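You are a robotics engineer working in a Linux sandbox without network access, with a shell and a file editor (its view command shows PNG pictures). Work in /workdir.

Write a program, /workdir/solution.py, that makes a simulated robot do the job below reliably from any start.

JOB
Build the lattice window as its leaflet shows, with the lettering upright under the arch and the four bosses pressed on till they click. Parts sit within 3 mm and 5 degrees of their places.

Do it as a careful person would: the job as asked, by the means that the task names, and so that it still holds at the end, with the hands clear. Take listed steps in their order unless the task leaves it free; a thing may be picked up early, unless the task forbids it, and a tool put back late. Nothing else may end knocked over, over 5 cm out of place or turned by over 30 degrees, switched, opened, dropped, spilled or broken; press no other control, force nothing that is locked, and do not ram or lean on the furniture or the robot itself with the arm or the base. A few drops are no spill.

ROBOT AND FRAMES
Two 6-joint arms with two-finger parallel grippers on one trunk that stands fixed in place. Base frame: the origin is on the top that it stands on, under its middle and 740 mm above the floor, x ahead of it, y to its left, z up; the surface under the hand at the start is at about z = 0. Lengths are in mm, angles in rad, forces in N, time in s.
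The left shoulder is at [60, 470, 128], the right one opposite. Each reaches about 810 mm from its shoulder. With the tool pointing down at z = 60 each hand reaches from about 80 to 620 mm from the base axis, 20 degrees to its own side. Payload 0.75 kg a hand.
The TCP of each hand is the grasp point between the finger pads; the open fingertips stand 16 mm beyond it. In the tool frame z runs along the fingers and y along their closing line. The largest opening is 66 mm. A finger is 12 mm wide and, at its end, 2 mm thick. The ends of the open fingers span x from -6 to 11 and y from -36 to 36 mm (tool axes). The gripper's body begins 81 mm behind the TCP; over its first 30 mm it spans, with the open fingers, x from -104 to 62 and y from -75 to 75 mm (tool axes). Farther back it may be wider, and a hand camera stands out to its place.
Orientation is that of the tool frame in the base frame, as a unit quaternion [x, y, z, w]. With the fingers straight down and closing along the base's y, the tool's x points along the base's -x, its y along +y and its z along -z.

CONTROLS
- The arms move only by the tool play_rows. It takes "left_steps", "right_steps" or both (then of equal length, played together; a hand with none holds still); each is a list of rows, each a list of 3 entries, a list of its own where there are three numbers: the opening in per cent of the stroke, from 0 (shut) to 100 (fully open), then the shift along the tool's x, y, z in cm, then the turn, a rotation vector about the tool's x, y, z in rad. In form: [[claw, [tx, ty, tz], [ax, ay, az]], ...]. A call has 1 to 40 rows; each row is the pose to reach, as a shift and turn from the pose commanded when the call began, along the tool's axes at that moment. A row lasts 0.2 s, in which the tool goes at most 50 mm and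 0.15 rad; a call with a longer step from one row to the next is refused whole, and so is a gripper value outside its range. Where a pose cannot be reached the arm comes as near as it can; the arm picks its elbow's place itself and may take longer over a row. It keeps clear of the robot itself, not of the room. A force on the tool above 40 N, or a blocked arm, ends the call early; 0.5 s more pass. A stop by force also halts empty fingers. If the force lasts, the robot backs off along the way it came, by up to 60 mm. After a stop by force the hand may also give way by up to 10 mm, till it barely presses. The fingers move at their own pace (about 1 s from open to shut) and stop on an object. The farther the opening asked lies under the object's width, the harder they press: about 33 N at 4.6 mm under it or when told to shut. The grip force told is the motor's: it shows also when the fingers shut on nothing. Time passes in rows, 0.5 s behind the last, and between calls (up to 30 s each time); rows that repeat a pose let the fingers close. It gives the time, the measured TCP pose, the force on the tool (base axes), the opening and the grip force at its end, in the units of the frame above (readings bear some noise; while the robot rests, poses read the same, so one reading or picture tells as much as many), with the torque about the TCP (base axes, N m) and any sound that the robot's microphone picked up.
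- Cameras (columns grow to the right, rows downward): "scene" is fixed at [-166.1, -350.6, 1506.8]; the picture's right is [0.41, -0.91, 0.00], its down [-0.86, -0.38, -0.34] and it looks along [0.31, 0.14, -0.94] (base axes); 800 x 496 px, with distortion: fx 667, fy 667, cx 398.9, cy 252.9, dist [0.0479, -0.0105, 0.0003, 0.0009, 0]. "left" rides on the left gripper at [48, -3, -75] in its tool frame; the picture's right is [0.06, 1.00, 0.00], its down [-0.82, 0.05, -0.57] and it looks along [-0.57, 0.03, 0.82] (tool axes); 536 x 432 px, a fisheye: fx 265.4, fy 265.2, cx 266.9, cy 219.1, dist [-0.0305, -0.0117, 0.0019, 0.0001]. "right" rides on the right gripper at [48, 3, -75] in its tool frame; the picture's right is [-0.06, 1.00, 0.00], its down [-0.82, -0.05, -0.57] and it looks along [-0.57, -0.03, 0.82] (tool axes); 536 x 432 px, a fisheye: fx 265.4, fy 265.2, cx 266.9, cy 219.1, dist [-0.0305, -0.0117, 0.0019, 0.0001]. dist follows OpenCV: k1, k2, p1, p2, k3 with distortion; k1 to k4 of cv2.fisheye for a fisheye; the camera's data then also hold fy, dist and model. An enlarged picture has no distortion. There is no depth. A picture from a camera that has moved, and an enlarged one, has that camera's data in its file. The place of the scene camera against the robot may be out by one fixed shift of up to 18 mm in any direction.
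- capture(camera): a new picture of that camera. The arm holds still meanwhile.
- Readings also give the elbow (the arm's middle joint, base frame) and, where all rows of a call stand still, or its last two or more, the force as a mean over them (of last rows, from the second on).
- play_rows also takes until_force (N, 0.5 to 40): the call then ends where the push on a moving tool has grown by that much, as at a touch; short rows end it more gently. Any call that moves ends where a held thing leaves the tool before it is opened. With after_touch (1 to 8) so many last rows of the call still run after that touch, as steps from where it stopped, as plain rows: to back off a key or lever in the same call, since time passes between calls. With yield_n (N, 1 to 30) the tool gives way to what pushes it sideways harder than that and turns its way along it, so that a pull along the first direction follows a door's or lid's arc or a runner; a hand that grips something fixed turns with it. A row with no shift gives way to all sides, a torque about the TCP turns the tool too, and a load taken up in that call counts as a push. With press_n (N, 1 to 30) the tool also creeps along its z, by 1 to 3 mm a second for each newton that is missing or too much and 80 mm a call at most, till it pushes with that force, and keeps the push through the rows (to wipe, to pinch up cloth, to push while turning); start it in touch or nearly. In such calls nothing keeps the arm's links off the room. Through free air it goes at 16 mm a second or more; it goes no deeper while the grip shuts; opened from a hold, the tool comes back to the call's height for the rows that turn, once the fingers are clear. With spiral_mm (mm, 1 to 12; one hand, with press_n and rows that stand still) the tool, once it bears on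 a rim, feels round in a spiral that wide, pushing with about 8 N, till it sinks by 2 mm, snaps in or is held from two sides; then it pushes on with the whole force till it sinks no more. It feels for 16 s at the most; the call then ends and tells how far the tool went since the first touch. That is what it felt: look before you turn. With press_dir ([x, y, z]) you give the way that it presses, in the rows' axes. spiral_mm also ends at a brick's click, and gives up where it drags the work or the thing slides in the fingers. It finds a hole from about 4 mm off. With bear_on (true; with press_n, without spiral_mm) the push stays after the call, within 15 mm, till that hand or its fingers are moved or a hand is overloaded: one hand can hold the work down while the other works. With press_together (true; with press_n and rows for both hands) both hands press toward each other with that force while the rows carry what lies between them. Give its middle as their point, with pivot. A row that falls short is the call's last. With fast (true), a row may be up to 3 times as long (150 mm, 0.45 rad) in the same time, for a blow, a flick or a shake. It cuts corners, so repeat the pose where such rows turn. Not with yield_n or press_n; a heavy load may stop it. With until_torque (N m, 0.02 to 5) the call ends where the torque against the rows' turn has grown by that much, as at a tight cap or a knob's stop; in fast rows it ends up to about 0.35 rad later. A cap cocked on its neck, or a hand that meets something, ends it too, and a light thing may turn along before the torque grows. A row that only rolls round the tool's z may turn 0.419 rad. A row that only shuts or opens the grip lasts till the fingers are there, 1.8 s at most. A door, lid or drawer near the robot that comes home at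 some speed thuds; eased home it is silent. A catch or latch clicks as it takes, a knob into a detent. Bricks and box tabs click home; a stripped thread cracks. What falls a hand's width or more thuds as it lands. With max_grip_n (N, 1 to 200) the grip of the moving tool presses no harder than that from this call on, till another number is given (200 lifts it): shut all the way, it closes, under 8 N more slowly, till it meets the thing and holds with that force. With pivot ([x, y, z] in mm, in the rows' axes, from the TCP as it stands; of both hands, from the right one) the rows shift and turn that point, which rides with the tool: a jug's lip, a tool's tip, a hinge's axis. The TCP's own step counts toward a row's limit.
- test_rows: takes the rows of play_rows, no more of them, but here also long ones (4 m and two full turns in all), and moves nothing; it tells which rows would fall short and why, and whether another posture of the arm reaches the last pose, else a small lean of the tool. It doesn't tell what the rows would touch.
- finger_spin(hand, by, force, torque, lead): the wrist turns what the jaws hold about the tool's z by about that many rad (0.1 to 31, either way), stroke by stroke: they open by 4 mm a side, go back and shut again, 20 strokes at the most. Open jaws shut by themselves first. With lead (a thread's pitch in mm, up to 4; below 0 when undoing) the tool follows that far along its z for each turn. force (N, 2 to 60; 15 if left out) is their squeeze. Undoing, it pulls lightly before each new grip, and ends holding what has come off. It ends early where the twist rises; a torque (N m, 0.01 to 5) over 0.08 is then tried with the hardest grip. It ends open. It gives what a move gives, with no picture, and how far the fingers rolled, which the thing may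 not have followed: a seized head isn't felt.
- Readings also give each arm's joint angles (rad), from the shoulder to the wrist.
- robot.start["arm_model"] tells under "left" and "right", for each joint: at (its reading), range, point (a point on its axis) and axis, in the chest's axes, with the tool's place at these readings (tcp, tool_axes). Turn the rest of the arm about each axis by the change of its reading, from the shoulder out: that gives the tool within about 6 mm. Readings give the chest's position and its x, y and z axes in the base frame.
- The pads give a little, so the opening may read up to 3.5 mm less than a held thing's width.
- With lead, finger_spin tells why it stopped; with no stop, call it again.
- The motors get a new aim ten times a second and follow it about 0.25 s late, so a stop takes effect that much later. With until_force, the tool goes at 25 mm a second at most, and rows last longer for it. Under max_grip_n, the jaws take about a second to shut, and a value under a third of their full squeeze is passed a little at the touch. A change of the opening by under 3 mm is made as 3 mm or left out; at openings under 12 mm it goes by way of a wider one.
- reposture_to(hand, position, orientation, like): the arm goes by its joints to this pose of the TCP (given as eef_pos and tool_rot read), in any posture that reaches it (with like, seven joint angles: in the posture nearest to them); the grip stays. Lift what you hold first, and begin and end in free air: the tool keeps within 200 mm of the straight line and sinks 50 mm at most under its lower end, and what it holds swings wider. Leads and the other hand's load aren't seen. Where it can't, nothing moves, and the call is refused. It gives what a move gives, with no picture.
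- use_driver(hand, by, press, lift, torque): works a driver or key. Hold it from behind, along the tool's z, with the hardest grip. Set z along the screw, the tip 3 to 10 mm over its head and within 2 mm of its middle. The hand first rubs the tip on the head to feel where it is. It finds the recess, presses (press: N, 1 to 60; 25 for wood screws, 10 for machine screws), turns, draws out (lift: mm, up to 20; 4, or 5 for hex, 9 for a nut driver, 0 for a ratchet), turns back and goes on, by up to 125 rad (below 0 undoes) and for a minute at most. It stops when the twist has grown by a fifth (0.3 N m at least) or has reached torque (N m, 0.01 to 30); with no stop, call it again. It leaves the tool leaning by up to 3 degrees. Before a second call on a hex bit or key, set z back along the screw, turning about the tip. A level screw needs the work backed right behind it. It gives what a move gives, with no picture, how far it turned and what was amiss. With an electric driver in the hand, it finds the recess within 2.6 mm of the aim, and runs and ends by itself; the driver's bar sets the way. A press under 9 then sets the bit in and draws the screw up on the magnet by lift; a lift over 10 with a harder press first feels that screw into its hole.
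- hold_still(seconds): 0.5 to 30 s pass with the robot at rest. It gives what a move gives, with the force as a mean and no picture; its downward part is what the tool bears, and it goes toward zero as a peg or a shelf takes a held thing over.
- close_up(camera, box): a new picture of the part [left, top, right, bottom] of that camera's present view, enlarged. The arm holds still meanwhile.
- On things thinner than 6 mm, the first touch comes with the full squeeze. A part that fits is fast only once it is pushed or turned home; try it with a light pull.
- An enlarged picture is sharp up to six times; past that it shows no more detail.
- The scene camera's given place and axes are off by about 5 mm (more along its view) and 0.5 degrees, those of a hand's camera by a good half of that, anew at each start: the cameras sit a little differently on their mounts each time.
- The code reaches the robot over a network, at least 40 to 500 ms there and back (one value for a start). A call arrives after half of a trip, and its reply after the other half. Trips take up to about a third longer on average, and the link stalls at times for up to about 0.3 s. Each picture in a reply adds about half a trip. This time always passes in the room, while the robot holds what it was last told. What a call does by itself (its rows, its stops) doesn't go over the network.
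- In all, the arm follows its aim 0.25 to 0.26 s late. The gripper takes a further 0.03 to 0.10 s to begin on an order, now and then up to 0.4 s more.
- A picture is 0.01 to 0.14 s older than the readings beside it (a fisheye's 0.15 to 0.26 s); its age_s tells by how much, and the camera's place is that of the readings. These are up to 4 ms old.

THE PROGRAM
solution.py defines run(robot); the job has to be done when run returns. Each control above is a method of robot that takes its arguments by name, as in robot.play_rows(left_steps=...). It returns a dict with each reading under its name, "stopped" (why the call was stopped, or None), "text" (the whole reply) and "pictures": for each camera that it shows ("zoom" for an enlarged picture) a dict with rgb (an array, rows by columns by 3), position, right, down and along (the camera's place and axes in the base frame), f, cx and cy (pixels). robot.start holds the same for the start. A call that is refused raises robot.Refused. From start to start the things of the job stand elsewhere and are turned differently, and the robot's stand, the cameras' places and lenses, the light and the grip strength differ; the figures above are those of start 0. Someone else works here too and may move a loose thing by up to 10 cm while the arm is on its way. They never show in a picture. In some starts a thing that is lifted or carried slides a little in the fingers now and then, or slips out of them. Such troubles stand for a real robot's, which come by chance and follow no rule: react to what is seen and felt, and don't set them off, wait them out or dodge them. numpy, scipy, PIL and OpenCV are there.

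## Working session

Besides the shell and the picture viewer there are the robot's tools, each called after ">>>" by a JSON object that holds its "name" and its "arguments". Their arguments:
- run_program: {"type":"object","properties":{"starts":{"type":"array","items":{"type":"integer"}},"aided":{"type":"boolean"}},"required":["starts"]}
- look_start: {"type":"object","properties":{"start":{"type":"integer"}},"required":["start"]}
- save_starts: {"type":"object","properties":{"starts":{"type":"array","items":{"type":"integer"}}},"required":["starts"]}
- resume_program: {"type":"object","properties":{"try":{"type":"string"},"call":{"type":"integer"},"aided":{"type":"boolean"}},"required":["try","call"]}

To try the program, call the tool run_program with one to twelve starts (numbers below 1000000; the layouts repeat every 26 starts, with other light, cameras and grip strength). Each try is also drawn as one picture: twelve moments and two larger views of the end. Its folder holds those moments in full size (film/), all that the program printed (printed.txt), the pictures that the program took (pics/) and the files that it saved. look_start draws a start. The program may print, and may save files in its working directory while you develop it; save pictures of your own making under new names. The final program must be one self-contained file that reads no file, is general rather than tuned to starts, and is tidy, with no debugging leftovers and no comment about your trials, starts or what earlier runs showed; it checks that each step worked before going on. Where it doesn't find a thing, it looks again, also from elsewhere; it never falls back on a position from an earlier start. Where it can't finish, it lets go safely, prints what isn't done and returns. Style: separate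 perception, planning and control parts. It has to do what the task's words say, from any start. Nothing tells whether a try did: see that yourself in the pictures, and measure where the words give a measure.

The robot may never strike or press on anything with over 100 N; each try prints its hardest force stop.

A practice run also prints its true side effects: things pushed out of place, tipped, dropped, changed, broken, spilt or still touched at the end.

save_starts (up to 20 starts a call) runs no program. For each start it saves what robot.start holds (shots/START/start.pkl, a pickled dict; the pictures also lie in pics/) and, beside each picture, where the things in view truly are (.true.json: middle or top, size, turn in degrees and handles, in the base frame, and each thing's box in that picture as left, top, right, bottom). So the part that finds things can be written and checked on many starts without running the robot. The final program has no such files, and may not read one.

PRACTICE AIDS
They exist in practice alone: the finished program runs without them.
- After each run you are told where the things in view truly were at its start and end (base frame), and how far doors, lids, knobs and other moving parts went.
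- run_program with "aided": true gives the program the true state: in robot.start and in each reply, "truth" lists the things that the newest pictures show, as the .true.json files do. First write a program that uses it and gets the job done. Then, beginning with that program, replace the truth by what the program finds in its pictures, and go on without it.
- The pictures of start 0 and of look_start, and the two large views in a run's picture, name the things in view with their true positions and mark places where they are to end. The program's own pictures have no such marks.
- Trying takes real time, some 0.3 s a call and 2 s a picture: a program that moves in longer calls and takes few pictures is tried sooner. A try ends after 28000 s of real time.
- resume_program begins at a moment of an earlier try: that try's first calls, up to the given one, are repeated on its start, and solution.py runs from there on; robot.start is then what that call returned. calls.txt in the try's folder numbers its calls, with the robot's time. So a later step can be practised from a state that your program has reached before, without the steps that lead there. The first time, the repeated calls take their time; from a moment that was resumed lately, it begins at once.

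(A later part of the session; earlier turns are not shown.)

```bash
cd /workdir && for d in runs/054_*; do echo == $d; grep -E "^\S+ +(press|TEXT|MOVE boss|MISHAP|UNSEATED)" $d/notes.txt | awk '{ if ($2=="press") {last=$0; n++} else { if (last!="") {print "   last(" n "): " last; last=""; n=0}; print substr($0,1,110)} }' | sed -n '/MOVE boss/,$p'; done | cut -c1-170
```

```text
== runs/054_start100
593 MOVE boss right 0.34 seat 2 from [ 273.4 -469.2] to [228.4 -3.4] grip 0.00 0.00
   last(3): 627   press [-0.3 0.3 0.4] [1.4, -0.1, 12.4] 6.00 -0.15 16.70 0.00 1.17 [36.2 93.2] 498.56
628    TEXT stopped in row 1 (right hand): the held thing left the tool; the commanded pose is now the measure
631    TEXT heard: snap
633 MOVE boss left 0.83 seat 0 from [211.4 -89.6] to [229.4 202.6] grip 0.00 0.15
654    TEXT heard: snap
660 MOVE boss right 1.25 seat 3 from [ 459.7 -121.6] to [396.3 -4.2] grip 0.00 0.15
   last(5): 697   press [-0.5 0.1 0.8] [2.6, 2.3, 13.7] 12.00 0.10 17.50 0.20 0.78 [59.8 80.1] 582.78
698    TEXT heard: snap
   last(1): 698   press [-0.5 -0.5 -0.3] [9.5, 11.6, 21.1] 15.00 0.10 17.50 0.20 0.78 [59.8 80.1] 582.78
700    TEXT stopped in row 8 (right hand): the held thing left the tool; the commanded pose is now the measure
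703 MOVE boss left 4.79 seat 1 from [ 344.3 -102.7] to [397.4 201.8] grip 0.00 0.40
   last(5): 741   press [-0.5 0.1 0.3] [-0.1, -0.5, 14.8] 12.00 0.10 16.90 0.00 -0.79 [ 78.5 -62. ] 434.76
742    TEXT heard: snap
   last(1): 742   press [-0.7 -0. -1.2] [4.9, -5.1, 19.3] 15.00 0.10 17.60 0.00 -0.79 [ 78.5 -62. ] 434.76
744    TEXT stopped in row 4 (left hand): the held thing left the tool; the commanded pose is now the measured
== runs/054_start107
515 MOVE boss right 0.14 seat 0 from [ 496.5 -487.3] to [242.7 11.2] grip 0.00 0.00
   last(1): 549   press [1. 1.2 2.9] [-0.1, -0.9, 10.2] 0.00 0.35 15.20 0.00 1.17 [35.1 93.7] 507.39
550    TEXT heard: snap
   last(1): 550   press [1.1 1.5 3. ] [3.3, 4.5, 15.4] 3.00 0.35 14.00 0.00 1.17 [35.1 93.7] 507.39
555 MOVE boss right 0.14 seat 3 from [ 492.4 -533.8] to [ 410.1 -195.3] grip 0.00 0.00
   last(4): 590   press [1.4 0.1 1.2] [4.5, 3.6, 19.2] 9.00 0.10 15.20 0.00 0.78 [79. 61.3] 437.47
591    TEXT heard: snap
   last(1): 591   press [ 1.3 -0.1 0.4] [2.3, 2.5, 19.9] 12.00 0.10 15.20 0.00 0.78 [79. 61.3] 437.47
596 MOVE boss right 0.23 seat 2 from [ 478.8 -151.5] to [ 242.1 -194.8] grip 0.00 0.00
   last(7): 632   press [ 0.1 -0.6 -1.3] [-3.0, -5.2, 23.4] 18.00 0.35 20.20 0.00 1.17 [55.6 83.1] 322.10
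633    TEXT heard: snap
   last(1): 633   press [-0. -0.7 -3.1] [-4.0, -6.6, 21.8] 21.00 0.35 20.50 0.00 1.17 [55.6 83.1] 322.10
638 MOVE boss right 1.34 seat 1 from [ 437.2 -334.4] to [410.7 10.7] grip 0.00 0.15
   last(5): 673   press [-0.7 -1.8 -0.1] [1.8, 2.1, 17.2] 12.00 -0.15 17.20 0.20 0.78 [58.7 80.9] 589.63
674    TEXT heard: snap
   last(1): 674   press [-2.1 -3.3 -0.4] [-5.6, -7.5, 13.9] 15.00 -0.15 17.20 0.20 0.78 [58.7 80.9] 589.63
676    TEXT stopped in row 6 (right hand): the held thing left the tool; the commanded pose is now the measure
== runs/054_start109
567 MOVE boss right 0.14 seat 2 from [ 362.3 -396. ] to [224.8 6. ] grip 0.00 0.00
   last(1): 603   press [-0. 0. 1.3] [0.2, -2.5, 3.8] 0.00 -0.15 17.30 0.00 1.18 [35.8 93.4] 493.36
604    TEXT heard: snap
   last(1): 604   press [0.7 0.1 0.5] [-0.2, 0.0, 5.1] 3.00 -0.15 16.70 0.00 1.18 [35.8 93.4] 493.36
609 MOVE boss right 1.26 seat 3 from [446.7 -46. ] to [392.8 6.3] grip 0.00 0.15
   last(1): 644   press [-0.3 -0.5 1.2] [-2.9, -2.9, 3.4] 0.00 0.35 16.90 0.20 0.79 [60.1 79.9] 577.92
645    TEXT heard: snap
   last(1): 645   press [-0.3 0.9 0.2] [-1.5, -1.2, 5.6] 3.00 0.35 16.90 0.20 0.79 [60.1 79.9] 577.92
650 MOVE boss left 2.32 seat 1 from [463.4 89. ] to [392.6 212.3] grip 0.00 0.00
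   last(5): 692   press [ 0.4 -0. 1.5] [6.9, -6.2, 22.6] 12.00 0.10 15.00 0.00 -0.79 [ 78.7 -61.7] 434.49
693    TEXT heard: snap
   last(1): 693   press [ 0. -0.2 1. ] [1.6, -3.4, 23.8] 15.00 0.10 14.80 0.00 -0.79 [ 78.7 -61.7] 434.49
698 MOVE boss right 11.24 seat None from [ 589.9 -212.9] to [115.8 -11.3] grip 0.00 0.40
722 MOVE boss left 0.14 seat 0 from [115.9 -10.5] to [224.6 212. ] grip 0.00 0.00
757    TEXT heard: snap
== runs/054_start110
512 MOVE boss right 0.15 seat 2 from [ 493.3 -179.1] to [251.2 7.1] grip 0.00 0.00
   last(7): 549   press [ 0.1 -0.8 0.1] [8.8, 22.0, 23.8] 18.00 -0.15 17.70 0.00 1.18 [35.3 93.6] 501.95
550    TEXT heard: snap
   last(1): 550   press [-0.3 -2.2 -0.8] [7.6, 17.9, 25.7] 21.00 -0.15 17.70 0.00 1.18 [35.3 93.6] 501.95
552    TEXT stopped in row 8 (right hand): the held thing left the tool; the commanded pose is now the measure
555 MOVE boss right 1.07 seat 3 from [439.6 -83.2] to [419.2 7.5] grip 0.00 0.15
585    TEXT heard: snap
   last(1): 585   press [1.9 0.7 5.9] [1.6, 2.9, 9.6] 0.00 -0.15 4.30 0.20 0.79 [59.2 80.6] 586.11
590 MOVE boss left 1.93 seat 1 from [469.8 56. ] to [418.7 213.5] grip 0.00 0.00
   last(7): 637   press [-0.9 0.3 0.4] [7.2, -4.8, 19.1] 18.00 -0.15 17.70 0.00 -0.78 [ 79.2 -61. ] 436.97
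638    TEXT heard: snap
   last(1): 638   press [-1.6 1.5 -0.5] [15.1, -8.9, 26.1] 21.00 -0.15 17.70 0.00 -0.78 [ 79.2 -61. ] 436.97
640    TEXT stopped in row 8 (left hand): the held thing left the tool; the commanded pose is now the measured
643 MOVE boss right 10.15 seat None from [ 555.6 -186.2] to [147. -10.7] grip 0.00 0.20
674 MOVE boss left 0.14 seat 0 from [148.8 -9.6] to [250.7 213.1] grip 0.00 0.00
701    TEXT heard: snap
== runs/054_start38
472 MOVE boss right 0.09 seat None from [ 456.2 -129.6] to [ 395.8 -292.2] grip 0.00 0.00
528 MOVE boss right 0.14 seat 2 from [ 395.6 -290.5] to [ 234. -196.] grip 0.00 0.00
   last(4): 560   press [0.6 1.4 0.6] [1.0, -0.3, 15.8] 9.00 0.35 17.80 0.00 1.18 [53.7 84.3] 323.36
561    TEXT heard: snap
   last(1): 561   press [ 0.6 1.3 -0.5] [-0.3, -1.8, 19.2] 12.00 0.35 17.80 0.00 1.18 [53.7 84.3] 323.36
564    TEXT stopped in row 3 (right hand): the held thing left the tool; the commanded pose is now the measure
566 MOVE boss right 0.15 seat 0 from [ 439.3 -322.2] to [233. 10.] grip 0.00 0.00
   last(6): 603   press [-0.4 0.1 1.5] [6.9, 20.7, 21.3] 15.00 -0.15 17.80 0.01 1.18 [33.9 94.1] 509.27
604    TEXT heard: snap
   last(1): 604   press [-0.3 -0.8 0.6] [8.6, 21.9, 27.1] 18.00 -0.15 18.20 0.01 1.18 [33.9 94.1] 509.27
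606    TEXT stopped in row 8 (right hand): the held thing left the tool; the commanded pose is now the measure
609 MOVE boss right 0.82 seat 3 from [466.1 -70. ] to [ 402. -195.3] grip 0.00 0.00
   last(5): 643   press [-0.1 0.2 -0.4] [11.2, 7.5, 17.6] 12.00 -0.15 17.50 0.00 0.79 [78.4 62. ] 437.54
644    TEXT heard: snap
   last(1): 644   press [-0.5 -0.3 -1.4] [6.3, 5.2, 17.9] 15.00 -0.15 17.90 0.00 0.79 [78.4 62. ] 437.54
646    TEXT stopped in row 7 (right hand): the held thing left the tool; the commanded pose is now the measure
649 MOVE boss right 1.23 seat 1 from [ 499.6 -427. ] to [401. 10.7] grip 0.00 0.15
   last(6): 684   press [0. 0.9 0.5] [-0.6, -2.1, 20.3] 15.00 0.35 17.40 0.20 0.79 [58.3 81.3] 590.61
685    TEXT heard: snap
   last(1): 685   press [-0.4 0.5 -0.4] [-8.2, -12.1, 19.6] 18.00 0.35 17.50 0.20 0.79 [58.3 81.3] 590.61
687    TEXT stopped in row 7 (right hand): the held thing left the tool; the commanded pose is now the measure
== runs/054_start41
559 MOVE boss left 0.29 seat None from [466.9 71.4] to [378.1 262.1] grip 0.00 0.00
605 MOVE boss right 0.14 seat 2 from [ 439. -119.4] to [249.2 -10.1] grip 0.00 0.00
   last(4): 654   press [-0.2 0.8 0.1] [2.6, 6.6, 18.2] 9.00 0.35 17.70 0.00 1.17 [35.4 93.5] 497.00
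655    TEXT heard: snap
   last(1): 655   press [-0.1 0.9 -0.9] [1.8, 4.0, 21.2] 12.00 0.35 17.50 0.00 1.17 [35.4 93.5] 497.00
657    TEXT stopped in row 4 (right hand): the held thing left the tool; the commanded pose is now the measure
660 MOVE boss left 0.14 seat 1 from [377.6 262. ] to [418.9 194.6] grip 0.00 0.00
   last(3): 698   press [ 1. -1.5 1.4] [2.5, -1.9, 17.4] 6.00 0.10 14.40 0.00 -0.79 [ 78.3 -62.2] 439.07
699    TEXT heard: snap
   last(1): 699   press [ 0.7 -1.1 0.8] [4.6, -0.5, 19.1] 9.00 0.10 14.10 0.00 -0.79 [ 78.3 -62.2] 439.07
704 MOVE boss left 0.32 seat 0 from [462.1 157.9] to [250.9 195.9] grip 0.00 0.00
   last(7): 750   press [-1.1 0.5 -0.2] [6.6, -9.8, 21.0] 18.00 -0.15 17.50 0.00 -0.79 [ 53.3 -84.6] 326.46
751    TEXT heard: snap
   last(1): 751   press [-2.3 1.6 -1. ] [7.6, -9.3, 20.6] 21.00 -0.15 17.70 0.00 -0.79 [ 53.3 -84.6] 326.46
753    TEXT stopped in row 7 (left hand): the held thing left the tool; the commanded pose is now the measured
756 MOVE boss right 14.68 seat None from [ 613.6 -232.9] to [165.6 -24.7] grip 0.00 0.55
782 MOVE boss right 1.13 seat 3 from [164.8 -23.5] to [417.2 -11.4] grip 0.00 0.15
827    TEXT heard: snap
== runs/054_start89
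741 MOVE boss left 0.14 seat 0 from [142.1 -19.7] to [230.1 211.3] grip 0.00 0.00
   last(9): 786   press [-0.7 0.4 -0.1] [7.8, -16.1, 25.1] 24.00 -0.15 17.80 0.00 -0.78 [ 53.3 -84.6] 323.24
787    TEXT heard: snap
   last(1): 787   press [-2.5 2. -1.2] [5.2, -15.0, 28.4] 27.00 -0.15 17.50 0.00 -0.78 [ 53.3 -84.6] 323.24
789    TEXT stopped in row 8 (left hand): the held thing left the tool; the commanded pose is now the measured
792 MOVE boss right 0.15 seat 2 from [422.8 -70.6] to [231.3 5.3] grip 0.00 0.00
   last(7): 838   press [-1.5 -3. -0. ] [1.0, 3.9, 17.1] 18.00 -0.15 18.20 0.00 1.18 [36. 93.3] 496.89
839    TEXT heard: snap
   last(1): 839   press [-2. -3.9 -1. ] [7.5, 20.9, 25.8] 21.00 -0.15 17.80 0.00 1.18 [36. 93.3] 496.89
841    TEXT stopped in row 5 (right hand): the held thing left the tool; the commanded pose is now the measure
844 MOVE boss left 0.97 seat 1 from [292.5 -58.4] to [398.1 212.3] grip 0.00 0.15
   last(5): 882   press [-0.4 -0.5 -0.2] [3.7, -1.5, 17.3] 12.00 0.10 17.50 0.00 -0.78 [ 78.3 -62.2] 437.70
883    TEXT heard: snap
   last(1): 883   press [-0.1 -0.2 -1.1] [2.5, -0.8, 16.1] 15.00 0.10 17.50 0.00 -0.78 [ 78.3 -62.2] 437.70
885    TEXT stopped in row 4 (left hand): the held thing left the tool; the commanded pose is now the measured
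888 MOVE boss right 5.13 seat 3 from [ 87.8 -17.9] to [399.3 6.3] grip 0.00 0.28
   last(1): 939   press [0.3 0.4 2. ] [-4.9, -7.9, 3.2] 0.00 0.35 17.00 0.20 0.79 [59.7 80.2] 581.96
940    TEXT heard: snap
   last(1): 940   press [-0. 1.4 4.9] [-0.8, 0.5, 4.7] 3.00 0.35 13.00 0.20 0.79 [59.7 80.2] 581.96
943    TEXT stopped in row 3 (right hand): the held thing left the tool; the commanded pose is now the measure
== runs/054_start94
434 MOVE boss right 0.14 seat 3 from [ 374.9 -246.4] to [ 411.3 -119. ] grip 0.00 0.00
   last(2): 464   press [ 1.7 0.3 -0. ] [-4.9, -5.0, 9.4] 3.00 0.35 17.60 0.01 0.78 [68.3 73.1] 502.97
465    TEXT heard: snap
   last(1): 465   press [ 1.3 0.4 -0.9] [5.3, 7.3, 17.7] 6.00 0.35 17.60 0.01 0.78 [68.3 73.1] 502.97
467    TEXT stopped in row 3 (right hand): the held thing left the tool; the commanded pose is now the measure
470 MOVE boss right 0.14 seat 2 from [ 264.2 -292.5] to [ 243.3 -118.4] grip 0.00 0.00
   last(5): 506   press [0.4 0.1 0.7] [2.8, 5.7, 21.9] 12.00 0.10 17.60 0.00 1.17 [43.2 90.2] 407.53
507    TEXT heard: snap
   last(1): 507   press [ 0.2 -0.1 -0.3] [1.1, 3.5, 22.7] 15.00 0.10 17.60 0.00 1.17 [43.2 90.2] 407.53
510    TEXT stopped in row 1 (right hand): the held thing left the tool; the commanded pose is now the measure
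512 MOVE boss left 0.86 seat 1 from [106. -53.5] to [412.1 87. ] grip 0.00 0.00
   last(1): 552   press [0.8 0.1 2.2] [3.0, -3.6, 8.7] 0.00 -0.15 16.90 0.00 -0.79 [ 68.8 -72.5] 504.01
553    TEXT heard: snap
   last(1): 553   press [-0.2 0.4 1.2] [-1.9, 2.8, 7.0] 3.00 -0.15 17.20 0.00 -0.79 [ 68.8 -72.5] 504.01
556    TEXT stopped in row 1 (left hand): the held thing left the tool; the commanded pose is now the measured
558 MOVE boss right 2.41 seat 0 from [ 516.1 -303.7] to [244.1 87.6] grip 0.00 0.28
   last(3): 602   press [0.5 0.9 1.1] [4.5, -7.9, 16.0] 6.00 -0.15 17.60 0.00 -1.19 [ 44.4 -89.6] 406.54
603    TEXT heard: snap
   last(1): 603   press [0.8 1.3 0.2] [2.3, -3.9, 14.9] 9.00 -0.15 17.60 0.00 -1.19 [ 44.4 -89.6] 406.54
606    TEXT stopped in row 3 (left hand): the held thing left the tool; the commanded pose is now the measured
```

```bash
cd /workdir && cat src/g_arm.py; cat build.py
```

```text
# ======================================================================================
# Control
# ======================================================================================

OPEN = 66.0


class Mishap(Exception):
    """A step did not go as planned."""


@dataclass
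class Load:
    """A part between the fingers: its pose in the tool's axes, and the opening at which they hold it."""
    part: Part
    pose: np.ndarray
    width: float

    @property
    def points(self):
        return apply(self.pose, underside_points(self.part.shape))

    def tool_for(self, goal, above):
        """The tool's pose at which the part hangs so far above goal."""
        return shifted(goal, above * UP) @ inv(self.pose)


class Arm:
    """Moves a tool to true poses, making up for the sag and the friction of the joints."""

    # By how much the command has to lead each joint while its angle falls, and while it rises.
    LEAD = np.array([[-4, -28, -9, -4, -4, -5], [4, 5, 8, 4, 4, 5]]) / 1000
    # How far each joint has to run for its friction to be the same each time.
    RUN_UP = np.array([9, 18, 18, 14, 16, 18]) / 1000
    # The torque of each joint for each rad by which it is held back, in N mm.
    STIFFNESS = np.array([80, 280, 230, 20, 60, 10]) * 1000

    def __init__(self, robot, side):
        self.robot, self.side, self.chain = robot, side, Chain(robot.start, side)
        self.lead, self.opening, self.load, self.heard = self.LEAD.copy(), OPEN, None, ""
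        self.read(robot.start)
        self.restart()

    def read(self, reply):
        self.joints = self.chain.inverse(read_pose(reply, self.side))
        self.width, self.push = reply[self.side + "_gripper_width"], norm(reply[self.side + "_contact_force"])

    def restart(self):
        """Takes the measured pose for the commanded one, as the robot does after a stop."""
        self.aim, self.sense, self.command = self.joints, np.zeros(6), self.chain.forward(self.joints)

    @property
    def tool(self):
        return self.chain.tool(self.joints)

    @property
    def target(self):
        return self.chain.tool(self.aim)

    def height_over(self, goal):
        """How far the held part is above goal."""
        return (self.tool @ self.load.pose - goal)[2, 3]

    def bearing(self):
        """How far something holds the tool above its target."""
        return max(0.0, (self.tool - self.target)[2, 3])

    def clicked(self):
        return "snap" in self.heard or "click" in self.heard

    def look(self, box=None):
        if box is None:
            picture = Picture(self.robot.capture(camera=self.side)["pictures"][self.side])
        else:
            picture = Picture(self.robot.close_up(camera=self.side, box=box)["pictures"]["zoom"])
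        picture.joints, picture.pose = self.joints, self.chain.camera(self.joints)
        picture.mask_fingers(self.tool, self.width)
        return picture

    def rows(self, commands):
        twists = [twist_of(inv(self.command) @ T) for T in commands]
        claw = float(np.clip(100 * self.opening / OPEN, 0, 100))
        return {self.side + "_steps": [[claw, (t[:3] / 10).tolist(), t[3:].tolist()] for t in twists]}

    def send(self, commands):
        try:
            reply = self.robot.play_rows(**self.rows(commands))
        except self.robot.Refused as refusal:
            raise Mishap(f"a move of the {self.side} arm was refused: {refusal}") from None
        self.read(reply)
        self.command = commands[-1]
        self.heard += str(reply.get("heard", ""))
        if reply["stopped"]:
            self.restart()
        if self.load and self.width < 0.4 * self.load.width:
            load, self.load = self.load, None
            load.part.pose = self.tool @ load.pose
            note('SLIP', load.part.pose[:3, 3])  #D
            raise Mishap(f"the {load.part.kind} slipped out of the fingers")
        if reply["stopped"]:
            raise Mishap(f"the {self.side} arm was stopped: {reply['stopped']}")

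    def play(self, commands):
        """Sends rows in calls that turn by less than half a turn. Close to the robot's body it tests them first."""
        while commands:
            turns = [norm(twist_of(inv(self.command) @ T)[3:]) for T in commands[:40]]
            count = next((k for k, turn in enumerate(turns) if turn > 2.9), len(turns))
            call, commands = commands[:count], commands[count:]
            places = np.array([T[:2, 3] for T in call])
            if min(norm(places).min(), norm(places - self.chain.shoulder[:2]).min()) < 200:
                if "fall short" in self.robot.test_rows(**self.rows(call))["text"]:
                    raise Mishap(f"the {self.side} arm would meet the robot's body")
            self.send(call)

    def joints_for(self, tool):
        joints = self.chain.joints_for(tool, -0.04)
        if joints is None:
            raise Mishap(f"the {self.side} arm does not reach")
        return joints

    def present_lead(self):
        return self.lead.mean(0) + self.sense * (self.lead[1] - self.lead[0]) / 2

    def follow(self, tools, free=True):
        """Plays one row for each pose. In free air, what the joints miss at the end improves their lead."""
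        path = [self.joints_for(tool) for tool in tools]
        commands, travel = [self.command], np.zeros(6)
        for joints in path:
            self.sense = np.clip(self.sense + (joints - self.aim) / 0.002, -1, 1)
            travel += abs(joints - self.aim)
            self.aim = joints
            last = commands[-1]
            step = twist_of(inv(last) @ self.chain.forward(joints + self.present_lead()))
            count = 1 + int(max(norm(step[:3]) / 48, norm(step[3:]) / 0.145))
            commands += [last @ motion(step * (k + 1) / count) for k in range(count)]
        try:
            self.play(commands[1:])
        except Mishap:
            self.aim = self.joints
            raise
        if free and abs(self.aim - self.joints).max() > 0.07:
            self.aim, self.command = self.joints, self.chain.forward(self.joints + self.present_lead())
            raise Mishap(f"the {self.side} arm fell short")
        for k in np.flatnonzero(free & (abs(self.sense) > 0.8) & (travel > 0.008)):
            self.improve_lead(k, 0.65 * (self.aim - self.joints)[k])

    def improve_lead(self, joint, miss):
        way = int(self.sense[joint] > 0)
        self.lead[way, joint] += miss
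        usual = self.LEAD[1, joint] - self.LEAD[0, joint]
        band = np.clip(self.lead[1, joint] - self.lead[0, joint], 0.3 * usual, 1.6 * usual)
        self.lead[1 - way, joint] = self.lead[way, joint] + (-band if way else band)

    def move(self, *goals, step=35.0, free=True):
        stations = [self.target, *goals]
        self.follow([T for a, b in zip(stations, stations[1:]) for T in sweep(self.chain, a, b, step)], free)

    def rise(self, by, step=10.0):
        self.move(shifted(self.target, by * UP), step=step)

    def lower(self, by, step):
        """Goes straight down, where the hand or its load may meet something."""
        self.move(shifted(self.target, -by * UP), step=step, free=False)

    def lower_to(self, z, step):
        """Gives how far the tool stayed above this height."""
        self.lower(self.tool[2, 3] - z, step)
        for _ in range(2):
            if self.tool[2, 3] - z > 1.5:
                self.lower(min(self.tool[2, 3] - z, 3), step)
        return self.tool[2, 3] - z

    def approach(self, goal, points, tolerance):
        """Comes down on goal, always the same way, till the points that ride with the tool are over their places."""
        above, there, below = (self.joints_for(shifted(goal, z * UP)) for z in (12, 0, -8))
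        way = np.where(below > there, 1, -1)
        way[1] = 1
        run_up = -way * np.maximum(abs(above - there), self.RUN_UP)
        tools = [self.chain.tool(there + share * run_up) for share in (1, 1, 0.65, 0.35, 0.12, 0, 0)]
        for attempt in range(8):
            self.follow(sweep(self.chain, self.target, tools[0], 20) + tools[1:])
            miss = apply(self.tool, points) - apply(goal, points)
            note('   appr', miss[:, :2].mean(0), norm(miss[:, :2]).max(), miss[:, 2].min(), miss[:, 2].max(), (self.joints - self.aim) * 1e3)  #D
            if norm(miss[:, :2]).max() < tolerance * (1 + attempt / 5) and abs(miss[:, 2].mean()) < 2:
                break

    def press_home(self, touch, slant):
        """Bears down harder and harder from this pose on, till it clicks.

        Each joint is wound up by its share of the load, so that the push slants away from the shoulder only as asked.
        """
        self.move(touch, step=2.5, free=False)
        joints = self.aim
        axes, points, hand = self.chain.links(joints)
        tip = apply(hand, TIP)
        way = slant * unit((tip - self.chain.shoulder) * (1, 1, 0)) - UP
        give = np.cross(axes, tip - points) @ way / self.STIFFNESS
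        for force in range(3, 37, 3):
            note('  press', apply(self.tool, TIP) - apply(touch, TIP), LAST[0][self.side + '_contact_force'], float(force - 3), float(slant), self.width, np.arccos(-touch[2, 2]), heading_of(touch), way[:2] / slant * 100, norm((tip - self.chain.shoulder)[:2]))  #D
            if self.clicked() or self.push > 34 or (touch - self.tool)[2, 3] > 5:
                break
            self.follow([self.chain.tool(joints + force * give)], free=False)

    def let_up(self, touch):
        """Ends a push. The robot may take what was pressed for a held thing, and stop where it leaves the fingers."""
        for height in (0, 8, 20):
            with suppress(Mishap):
                self.move(shifted(touch, height * UP), step=6, free=False)

    def set_opening(self, opening):
        self.opening = opening
        self.send([self.command] * 2)

    def grasp(self, part, place, grip):
        """Shuts the fingers on a part that has this pose. They draw it into their middle."""
        self.set_opening(0)
        note('  width', self.width)  #D
        if not -4.5 < self.width - grip.width < 3:
            raise Mishap(f"the fingers missed the {part.kind}")
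        miss = (inv(self.tool) @ place @ grip.tool)[:3, 3]
        self.load = Load(part, shifted(inv(grip.tool), miss * (1, 0, 1)), self.width)

    def back_off(self):
        """Lets go in the air and draws the fingers back along their length."""
        self.load = None
        self.set_opening(max(self.opening, self.width + 15))
        self.move(self.target @ pose(-70 * UP), step=10)

    def release(self):
        """Stops bearing down, opens the fingers a little and draws them up."""
        self.load = None
        self.lower(-self.bearing(), 10)
        self.set_opening(max(self.opening, self.width + 10))
        self.rise(25, 6)


"""python3 build.py [final | extra dev files]: joins src/*.py into solution.py."""
import sys,glob
text=''.join(open(f).read() for f in sorted(glob.glob('/workdir/src/*.py')))
if sys.argv[1:]==['final']: text=''.join(l for l in text.splitlines(True) if not l.rstrip().endswith('#D'))
else: text+=''.join(open(f).read() for f in ['/workdir/dev/harness.py']+sys.argv[1:])
compile(text,'solution.py','exec');open('/workdir/solution.py','w').write(text);print(len(text.splitlines()),'lines')
import dis,builtins,types
ns={'__name__':'__main__'};code=compile(text,'solution.py','exec');exec(code,ns)
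def walk(c):
    for i in dis.get_instructions(c):
        if i.opname=='LOAD_GLOBAL' and i.argval not in ns and not hasattr(builtins,i.argval): print('UNDEFINED',i.argval,c.co_name)
    for k in c.co_consts:
        if isinstance(k,types.CodeType): walk(k)
walk(code)
```

```bash
cd /workdir && cp -r src dev/src_055 && python3 build.py final && cp solution.py dev/final_055.py && grep -nE "#D|note\(|open\(|checkpoint|truth|pickle|CALLS|LAST" solution.py; awk 'length>120{print FILENAME": "FNR}' solution.py; sed -n 1,400p solution.py
```

```text
2215 lines
1196:    def learn(self, picture, fit, truth, unknown=(0,) * 6):
1197:        """Takes in that a body seen as in fit stands at truth, give or take unknown."""
1199:        self.sightings.append((picture.joints, inv(picture.pose) @ fit.pose, truth, np.linalg.inv(scatter)))
"""Builds the lattice window: three long bars, four flowered bars, two jambs, sill, lintel, four bosses.

The arms are soft and their readings are millimetres off, while the joints of the kit leave under
a millimetre of play. So every part is steered by the hand camera, which measures the held part
and the frame in the same picture.

Parts of this file: geometry, the kit, perception, planning, control, the job.
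Lengths are in mm, angles in rad; a pose is a 4 x 4 matrix.
"""
import itertools
from contextlib import suppress
from dataclasses import dataclass, replace
from functools import cached_property, lru_cache

import cv2
import numpy as np
from scipy import ndimage
from scipy.optimize import linear_sum_assignment
from scipy.spatial.transform import Rotation

# ======================================================================================
# Geometry
# ======================================================================================

SIDES = ("left", "right")
UP = np.array([0.0, 0.0, 1.0])
TIP = np.array([3.0, 0.0, 16.0])


def rot(vector):
    return cv2.Rodrigues(np.array(vector, float))[0]


def rotvec(matrix):
    return Rotation.from_matrix(matrix).as_rotvec()


def pose(place=(0, 0, 0), axes=None):
    T = np.eye(4)
    T[:3, 3] = place
    if axes is not None:
        T[:3, :3] = axes
    return T


def flat(x, y, z=0.0, yaw=0.0):
    return pose((x, y, z), rot((0, 0, yaw)))


def inv(T):
    return pose(-T[:3, :3].T @ T[:3, 3], T[:3, :3].T)


def apply(T, points):
    return np.asarray(points) @ T[:3, :3].T + T[:3, 3]


def shifted(T, by):
    return pose(T[:3, 3] + by, T[:3, :3])


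def motion(twist):
    """The pose made of a shift (first three) and a rotation vector (last three)."""
    return pose(twist[:3], rot(twist[3:]))


def twist_of(T):
    return np.r_[T[:3, 3], rotvec(T[:3, :3])]


def yaw_of(T):
    return np.arctan2(T[1, 0], T[0, 0])


def level(T, z=0.0):
    return flat(T[0, 3], T[1, 3], z, yaw_of(T))


def wrap(angle, period=2 * np.pi):
    return (angle + period / 2) % period - period / 2


def norm(vectors):
    return np.sqrt(np.einsum("...i,...i", vectors, vectors))


def unit(vectors):
    return vectors / np.maximum(norm(vectors), 1e-9)[..., None]


def angle_between(a, b):
    return np.arccos(np.clip(unit(a) @ unit(b), -1, 1))


def read_pose(reply, side):
    return pose(reply[side + "_eef_pos"], Rotation.from_quat(reply[side + "_tool_rot"]).as_matrix())


def hand_pose(tip, heading=0.0, lean=0.0):
    """The tool pointing down with its fingertips at tip; it faces heading and leans back from that."""
    axes = rot((0, 0, heading)) @ rot((0, np.pi - lean, 0))
    return pose(tip - axes @ TIP, axes)


def heading_of(tool):
    return np.arctan2(-tool[0, 1], tool[1, 1])


# ======================================================================================
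# The kit: shapes of the parts (origin in the middle of the underside, x along the part)
# ======================================================================================

PINE, RED, WALNUT = (200, 148, 80), (160, 50, 50), (110, 72, 62)
BLUE, GOLD, BRASS = (65, 72, 125), (240, 190, 110), (145, 90, 20)
PAPER, TABLE, DARK = (235, 230, 200), (170, 128, 90), (45, 22, 18)

HEIGHT, LAP, NOTCH = 16.0, 7.8, 13.6
ROWS, COLUMNS = (-38.0, 0.0, 38.0), (-57.0, -19.0, 19.0, 57.0)
PIN_X, PIN_Y = 103.0, 84.0
PANE_TOP, FRAME_TOP, PIN_TOP = 6.0, 22.0, 47.0
PINS = list(itertools.product((-PIN_X, PIN_X), (-PIN_Y, PIN_Y)))
LABEL, LETTERING = (42.0, 9.0), "WITH THANKS"
UNKNOWN = (np.nan,) * 3


class Shape:
    """A solid made of boxes, with sample points on every edge that a picture can show.

    Its hull is a few coarser boxes to keep clear of.
    """

    SPACING = 2.0
    place = np.eye(4)

    def __init__(self, boxes, colour):
        self.boxes = np.array(boxes, float).reshape(-1, 3, 2)
        self.colours = np.tile(np.array(colour, float), (len(self.boxes), 1))
        self.points, self.tangents, self.steps = np.zeros((3, 0, 3))
        self.posts = []
        self.low, self.high = self.boxes[:, :, 0].min(0), self.boxes[:, :, 1].max(0)
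        self.hull = self.boxes

    def add_samples(self, points, tangents, step):
        """step is the colour on the edge's left, seen from above, less that on its right."""
        self.points = np.vstack([self.points, points])
        self.tangents = np.vstack([self.tangents, np.broadcast_to(unit(tangents), points.shape)])
        self.steps = np.vstack([self.steps, np.broadcast_to(step, points.shape)])

    def keep_samples(self, chosen):
        self.points, self.tangents, self.steps = self.points[chosen], self.tangents[chosen], self.steps[chosen]

    def add_line(self, a, b, step=UNKNOWN):
        a, b = np.array(a, float), np.array(b, float)
        length = norm(b - a) - 2
        count = max(1, round(length / self.SPACING))
        along = 1 + (np.arange(count) + 0.5) * length / count
        self.add_samples(a + along[:, None] * unit(b - a), b - a, step)

    def add_ring(self, centre, radii, count, step=UNKNOWN, arc=(0, 2 * np.pi)):
        turn = arc[0] + (np.arange(count) + 0.5) * (arc[1] - arc[0]) / count
        scale = np.r_[np.broadcast_to(radii, 2), 0]
        self.add_samples(centre + scale * np.c_[np.cos(turn), np.sin(turn), turn],
                         scale * np.c_[-np.sin(turn), np.cos(turn), turn], step)

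    def add_patch(self, corners, z, step):
        for a, b in zip(corners, corners[1:] + corners[:1]):
            self.add_line((*a, z), (*b, z), step)

    def add_box(self, box, colour):
        """A box that hides what is behind it, but has no edges of its own."""
        self.boxes = np.vstack([self.boxes, np.reshape(box, (1, 3, 2))])
        self.colours = np.vstack([self.colours, colour])
        self.low, self.high = self.boxes[:, :, 0].min(0), self.boxes[:, :, 1].max(0)

    def with_box_edges(self):
        """Samples the outer edges of the union of the boxes."""
        cuts = [np.unique(self.boxes[:, k].round(4)) for k in range(3)]
        cells = np.stack(np.meshgrid(*[(c[1:] + c[:-1]) / 2 for c in cuts], indexing="ij"), -1)[..., None, :]
        full = np.pad(((cells > self.boxes[:, :, 0]) & (cells < self.boxes[:, :, 1])).all(-1).any(-1), 1)
        for axis in range(3):
            order = [axis, (axis + 1) % 3, (axis + 2) % 3]
            grid = full.transpose(order).astype(int)
            edge = grid[:, :-1, :-1] + grid[:, 1:, :-1] + grid[:, :-1, 1:] + grid[:, 1:, 1:] == 1
            for j, k in np.argwhere(edge.any(0)):
                for ends in np.flatnonzero(np.diff(edge[:, j, k])).reshape(-1, 2):
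                    line = np.zeros((2, 3))
                    line[:, order] = [(cuts[axis][i], cuts[order[1]][j], cuts[order[2]][k]) for i in ends]
                    self.add_line(*line)
        self.hull = np.array([np.c_[self.low, self.high]])
        return self

    @cached_property
    def inner_points(self):
        """Points that are spread through the solid."""
        (body, T), = self.bodies(np.eye(4))
        points = np.random.default_rng(0).uniform(body.low + 2, body.high - 2, (120, 1, 3))
        inside = ((points > body.boxes[:, :, 0]) & (points < body.boxes[:, :, 1])).all(-1).any(-1)
        return apply(T, points[inside, 0])

    def edges(self, eye):
        """Points, tangents, colour steps and weights, with the outlines of round posts as seen from eye."""
        points, tangents, steps = [self.points], [self.tangents], [self.steps]
        for x, y, radius, foot, top in self.posts:
            bearing = np.arctan2(eye[1] - y, eye[0] - x)
            spread = np.arccos(min(1.0, radius / max(np.hypot(eye[0] - x, eye[1] - y), 1e-6)))
            z = np.arange(foot + 1, top, 1.5)
            for turn in (bearing - spread, bearing + spread):
                points.append((x + radius * np.cos(turn), y + radius * np.sin(turn), 0) + z[:, None] * UP)
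                tangents.append(np.tile(UP, (len(z), 1)))
                steps.append(np.zeros((len(z), 3)))
        points = np.vstack(points)
        return points, np.vstack(tangents), np.vstack(steps), np.ones(len(points))

    def bodies(self, T):
        return [(self, T)]


def placed_edges(shape, T, eye):
    points, tangents, steps, weights = shape.edges(apply(inv(T), eye))
    return apply(T, points), tangents @ T[:3, :3].T, steps, weights


class Tipped(Shape):
    """A shape that lies on the table turned about its x, the way that brings its underside round to +y."""

    def __init__(self, shape, angle):
        turn = rot((angle, 0, 0))
        corners = np.array([corner for box in shape.boxes for corner in itertools.product(*box)]) @ turn.T
        low, high = corners.min(0), corners.max(0)
        shift = -np.array([0, turn[1, 2] * HEIGHT / 2, low[2]])
        super().__init__(np.c_[low + shift, high + shift], shape.colours[0])
        self.upright, self.angle, self.place = shape, angle, pose(shift, turn)

    def edges(self, eye):
        """As those of the upright shape, less what is painted on its top if that is seen edge on."""
        points, tangents, steps, weights = placed_edges(self.upright, self.place, eye)
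        shown = ~(norm(steps) > 0) | (unit(eye - points) @ self.place[:3, 2] > 0.6)
        return points[shown], tangents[shown], steps[shown], weights[shown]

    def bodies(self, T):
        return [(self.upright, T @ self.place)]


class Assembly:
    """The frame with the parts that are in it. These have some play, so their edges count for less."""

    def __init__(self, frame):
        self.members = [(frame, np.eye(4))]

    def edges(self, eye):
        pieces = []
        for k, (shape, T) in enumerate(self.members):
            *columns, weights = placed_edges(shape, T, eye)
            pieces.append([column[::2] for column in (*columns, 0.3 * weights)] if k else (*columns, weights))
        return [np.concatenate(column) for column in zip(*pieces)]

    def bodies(self, T):
        return [(shape, T @ place) for shape, place in self.members]


def spans(half, centres, gap=NOTCH):
    """What is left of [-half, half] when gaps are cut at the centres."""
    ends = [-half] + [c + s * gap / 2 for c in centres for s in (-1, 1)] + [half]
    return list(zip(ends[::2], ends[1::2]))


def rectangle(x, y):
    return [(x, y), (-x, y), (-x, -y), (x, -y)]


def frame_shape():
    boxes, rails = [], []
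    for s in (-1, 1):
        side, end = sorted((s * 89, s * 117)), sorted((s * 70, s * 98))
        rails += [(*side, -98, 98, 0, FRAME_TOP), (-117, 117, *end, 0, FRAME_TOP)]
        boxes += [(*sorted((s * 101.9, s * 117)), -98, 98, 0, FRAME_TOP), (*side, -98, 98, 0, PANE_TOP),
                  (-117, 117, *sorted((s * 82.9, s * 98)), 0, FRAME_TOP), (-117, 117, *end, 0, PANE_TOP)]
        boxes += [(*side, *span, 0, FRAME_TOP) for span in spans(98, ROWS)]
        boxes += [(*span, *end, 0, FRAME_TOP) for span in spans(117, COLUMNS)]
    shape = Shape(boxes, WALNUT).with_box_edges()
    shape.keep_samples(shape.points[:, 2] > 15)
    shape.add_box((-89, 89, -70, 70, 0, PANE_TOP), BLUE)
    shape.add_patch(rectangle(89, 70), PANE_TOP, (-30, 5, 60))
    for x, y in PINS:
        shape.posts.append((x, y, 2.9, FRAME_TOP, PIN_TOP - 4))
        shape.add_box((x - 2, x + 2, y - 2, y + 2, 0, PIN_TOP), BRASS)
    shape.hull = np.vstack([np.reshape(rails, (4, 3, 2)), shape.boxes[-5:]])
    return shape


def long_shape():
    teeth = [(*span, -5.85, 5.85, 0, HEIGHT) for span in spans(101, COLUMNS)]
    return Shape([(-101, 101, -5.85, 5.85, 0, LAP)] + teeth, PINE).with_box_edges()


def flowered_shape():
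    teeth = [(*span, -5.85, 5.85, 0, HEIGHT) for span in spans(82, ROWS)]
    shape = Shape([(-82, 82, -5.85, 5.85, HEIGHT - LAP, HEIGHT)] + teeth, PINE).with_box_edges()
    for x in ROWS:
        shape.add_ring((x, 0, HEIGHT), 1.25, 6, np.subtract(GOLD, RED))
        for turn in np.pi / 4 + np.arange(4) * np.pi / 2:
            shape.add_ring((x + 2.85 * np.cos(turn), 2.85 * np.sin(turn), HEIGHT), 1.7, 3,
                           np.subtract(RED, PINE), (turn - 1.5, turn + 1.5))
    return shape


def paint_band(shape, start, end, diamonds):
    """The gold lines and diamonds on top of a red part."""
    step = np.subtract(GOLD, RED)
    for y in (-8.55, 8.55):
        shape.add_line((start, y - 0.7, HEIGHT), (end, y - 0.7, HEIGHT), step)
        shape.add_line((end, y + 0.7, HEIGHT), (start, y + 0.7, HEIGHT), step)
    pitch = (end - start) / diamonds
    for x in start + (np.arange(diamonds) + 0.5) * pitch:
        shape.add_patch([(x + 0.456 * pitch, 0), (x, 6.8), (x - 0.456 * pitch, 0), (x, -6.8)], HEIGHT, step)
        shape.add_ring((x, 0, HEIGHT), 2.06, 8, step)


def bore_holes(shape, x, z):
    for centre in ((-x, 0, z), (x, 0, z)):
        shape.add_ring(centre, 3.8, 16, np.subtract(DARK, RED))


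def jamb_shape():
    shape = Shape([(-97, 97, -12.85, 12.85, 0, LAP), (-70, 70, -12.85, 12.85, 0, HEIGHT)], RED).with_box_edges()
    paint_band(shape, -66, 66, 7)
    bore_holes(shape, PIN_Y, LAP)
    return shape


def rail_shape(half):
    feet = [(*span, -12.85, 12.85, 0, HEIGHT) for span in spans(half, (-PIN_X, PIN_X), 27.7)]
    shape = Shape([(-half, half, -12.85, 12.85, HEIGHT - LAP, HEIGHT)] + feet, RED).with_box_edges()
    bore_holes(shape, PIN_X, HEIGHT)
    return shape


def sill_shape():
    shape = rail_shape(132)
    shape.add_patch(rectangle(*LABEL), HEIGHT, np.subtract(PAPER, RED))
    paint_band(shape, -86, -46, 2)
    paint_band(shape, 46, 86, 2)
    return shape


def lintel_shape():
    shape = rail_shape(148)
    shape.keep_samples((shape.points[:, 1] < 12) | (abs(shape.points[:, 0]) > 56))
    for band in ((-143.3, -123.3, 1), (-86.2, 86.2, 9), (123.3, 143.3, 1)):
        paint_band(shape, *band)
    shape.add_ring((0, 13, 15), (54.6, 24.5), 40, np.subtract(RED, TABLE), (0, np.pi))
    for half, top in ((48, 24), (35, 31), (14, 36.4)):
        shape.add_box((-half, half, 12, top, 0, 15), RED)
    shape.hull = np.vstack([shape.hull, shape.boxes[-3:] + [(-7, 7), (0, 1), (0, 1)]])
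    return shape


def drum(radius, top, count):
    """Boxes that nearly fill an upright cylinder."""
    angles = np.linspace(0, np.pi / 2, count + 2)[1:-1]
    return [(-x, x, -y, y, 0, top) for x, y in (radius - 0.1) * np.c_[np.cos(angles), np.sin(angles)]]


def boss_shape(fallen=False):
    radius, shoulder, cap_radius, cap_rim = 10.95, 9.0, 6.95, 14.3
    shape = Shape(drum(radius, shoulder, 5) + drum(cap_radius, cap_rim, 3) + drum(2, HEIGHT, 1), BRASS)
    shape.add_ring((0, 0, 0.2), radius, 48, (0, 0, 0) if fallen else np.subtract(BRASS, TABLE))
    shape.add_ring((0, 0, shoulder), radius, 48, (0, 0, 0))
    shape.add_ring((0, 0, cap_rim), cap_radius, 40, (0, 0, 0))
    shape.add_ring((0, 0, 0), 3.95, 24, (0, 0, 0))
    shape.posts.append((0, 0, radius, 0, shoulder))
    return shape


FRAME = frame_shape()
SHAPES = {"long bar": long_shape(), "flowered bar": flowered_shape(), "jamb": jamb_shape(),
          "sill": sill_shape(), "lintel": lintel_shape(), "boss": boss_shape()}

KINDS_BY_COLOUR = {RED: ("jamb", "sill", "lintel"), BRASS: ("boss",), PINE: ("long bar", "flowered bar")}

# The shapes of a part upright, on its side and upside down. A boss then leans on its rim or stands on its cap.
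POSTURES = {kind: [shape, Tipped(shape, np.pi / 2), Tipped(shape, np.pi)] for kind, shape in SHAPES.items()}
POSTURES["boss"][1:] = [Tipped(boss_shape(fallen=True), angle) for angle in (np.pi / 2, 2.68, np.pi)]

# The leaflet's steps in their order: the seats of each kind of part, in the frame's axes.
SEATS = {"long bar": [flat(0, y, PANE_TOP) for y in ROWS],
         "flowered bar": [flat(x, 0, PANE_TOP, np.pi / 2) for x in COLUMNS],
         "jamb": [flat(x, 0, FRAME_TOP, np.pi / 2) for x in (-PIN_X, PIN_X)],
         "sill": [flat(0, -PIN_Y, FRAME_TOP)],
         "lintel": [flat(0, PIN_Y, FRAME_TOP)],
         "boss": [flat(x, y, FRAME_TOP + HEIGHT) for x, y in PINS]}

# How far above its seat a part first meets the rim of its slot or the tip of its pin.
ENTRY = {"long bar": 16, "flowered bar": 16, "jamb": 25, "sill": 17, "lintel": 17, "boss": 9}


# ======================================================================================
# Perception
# ======================================================================================
```

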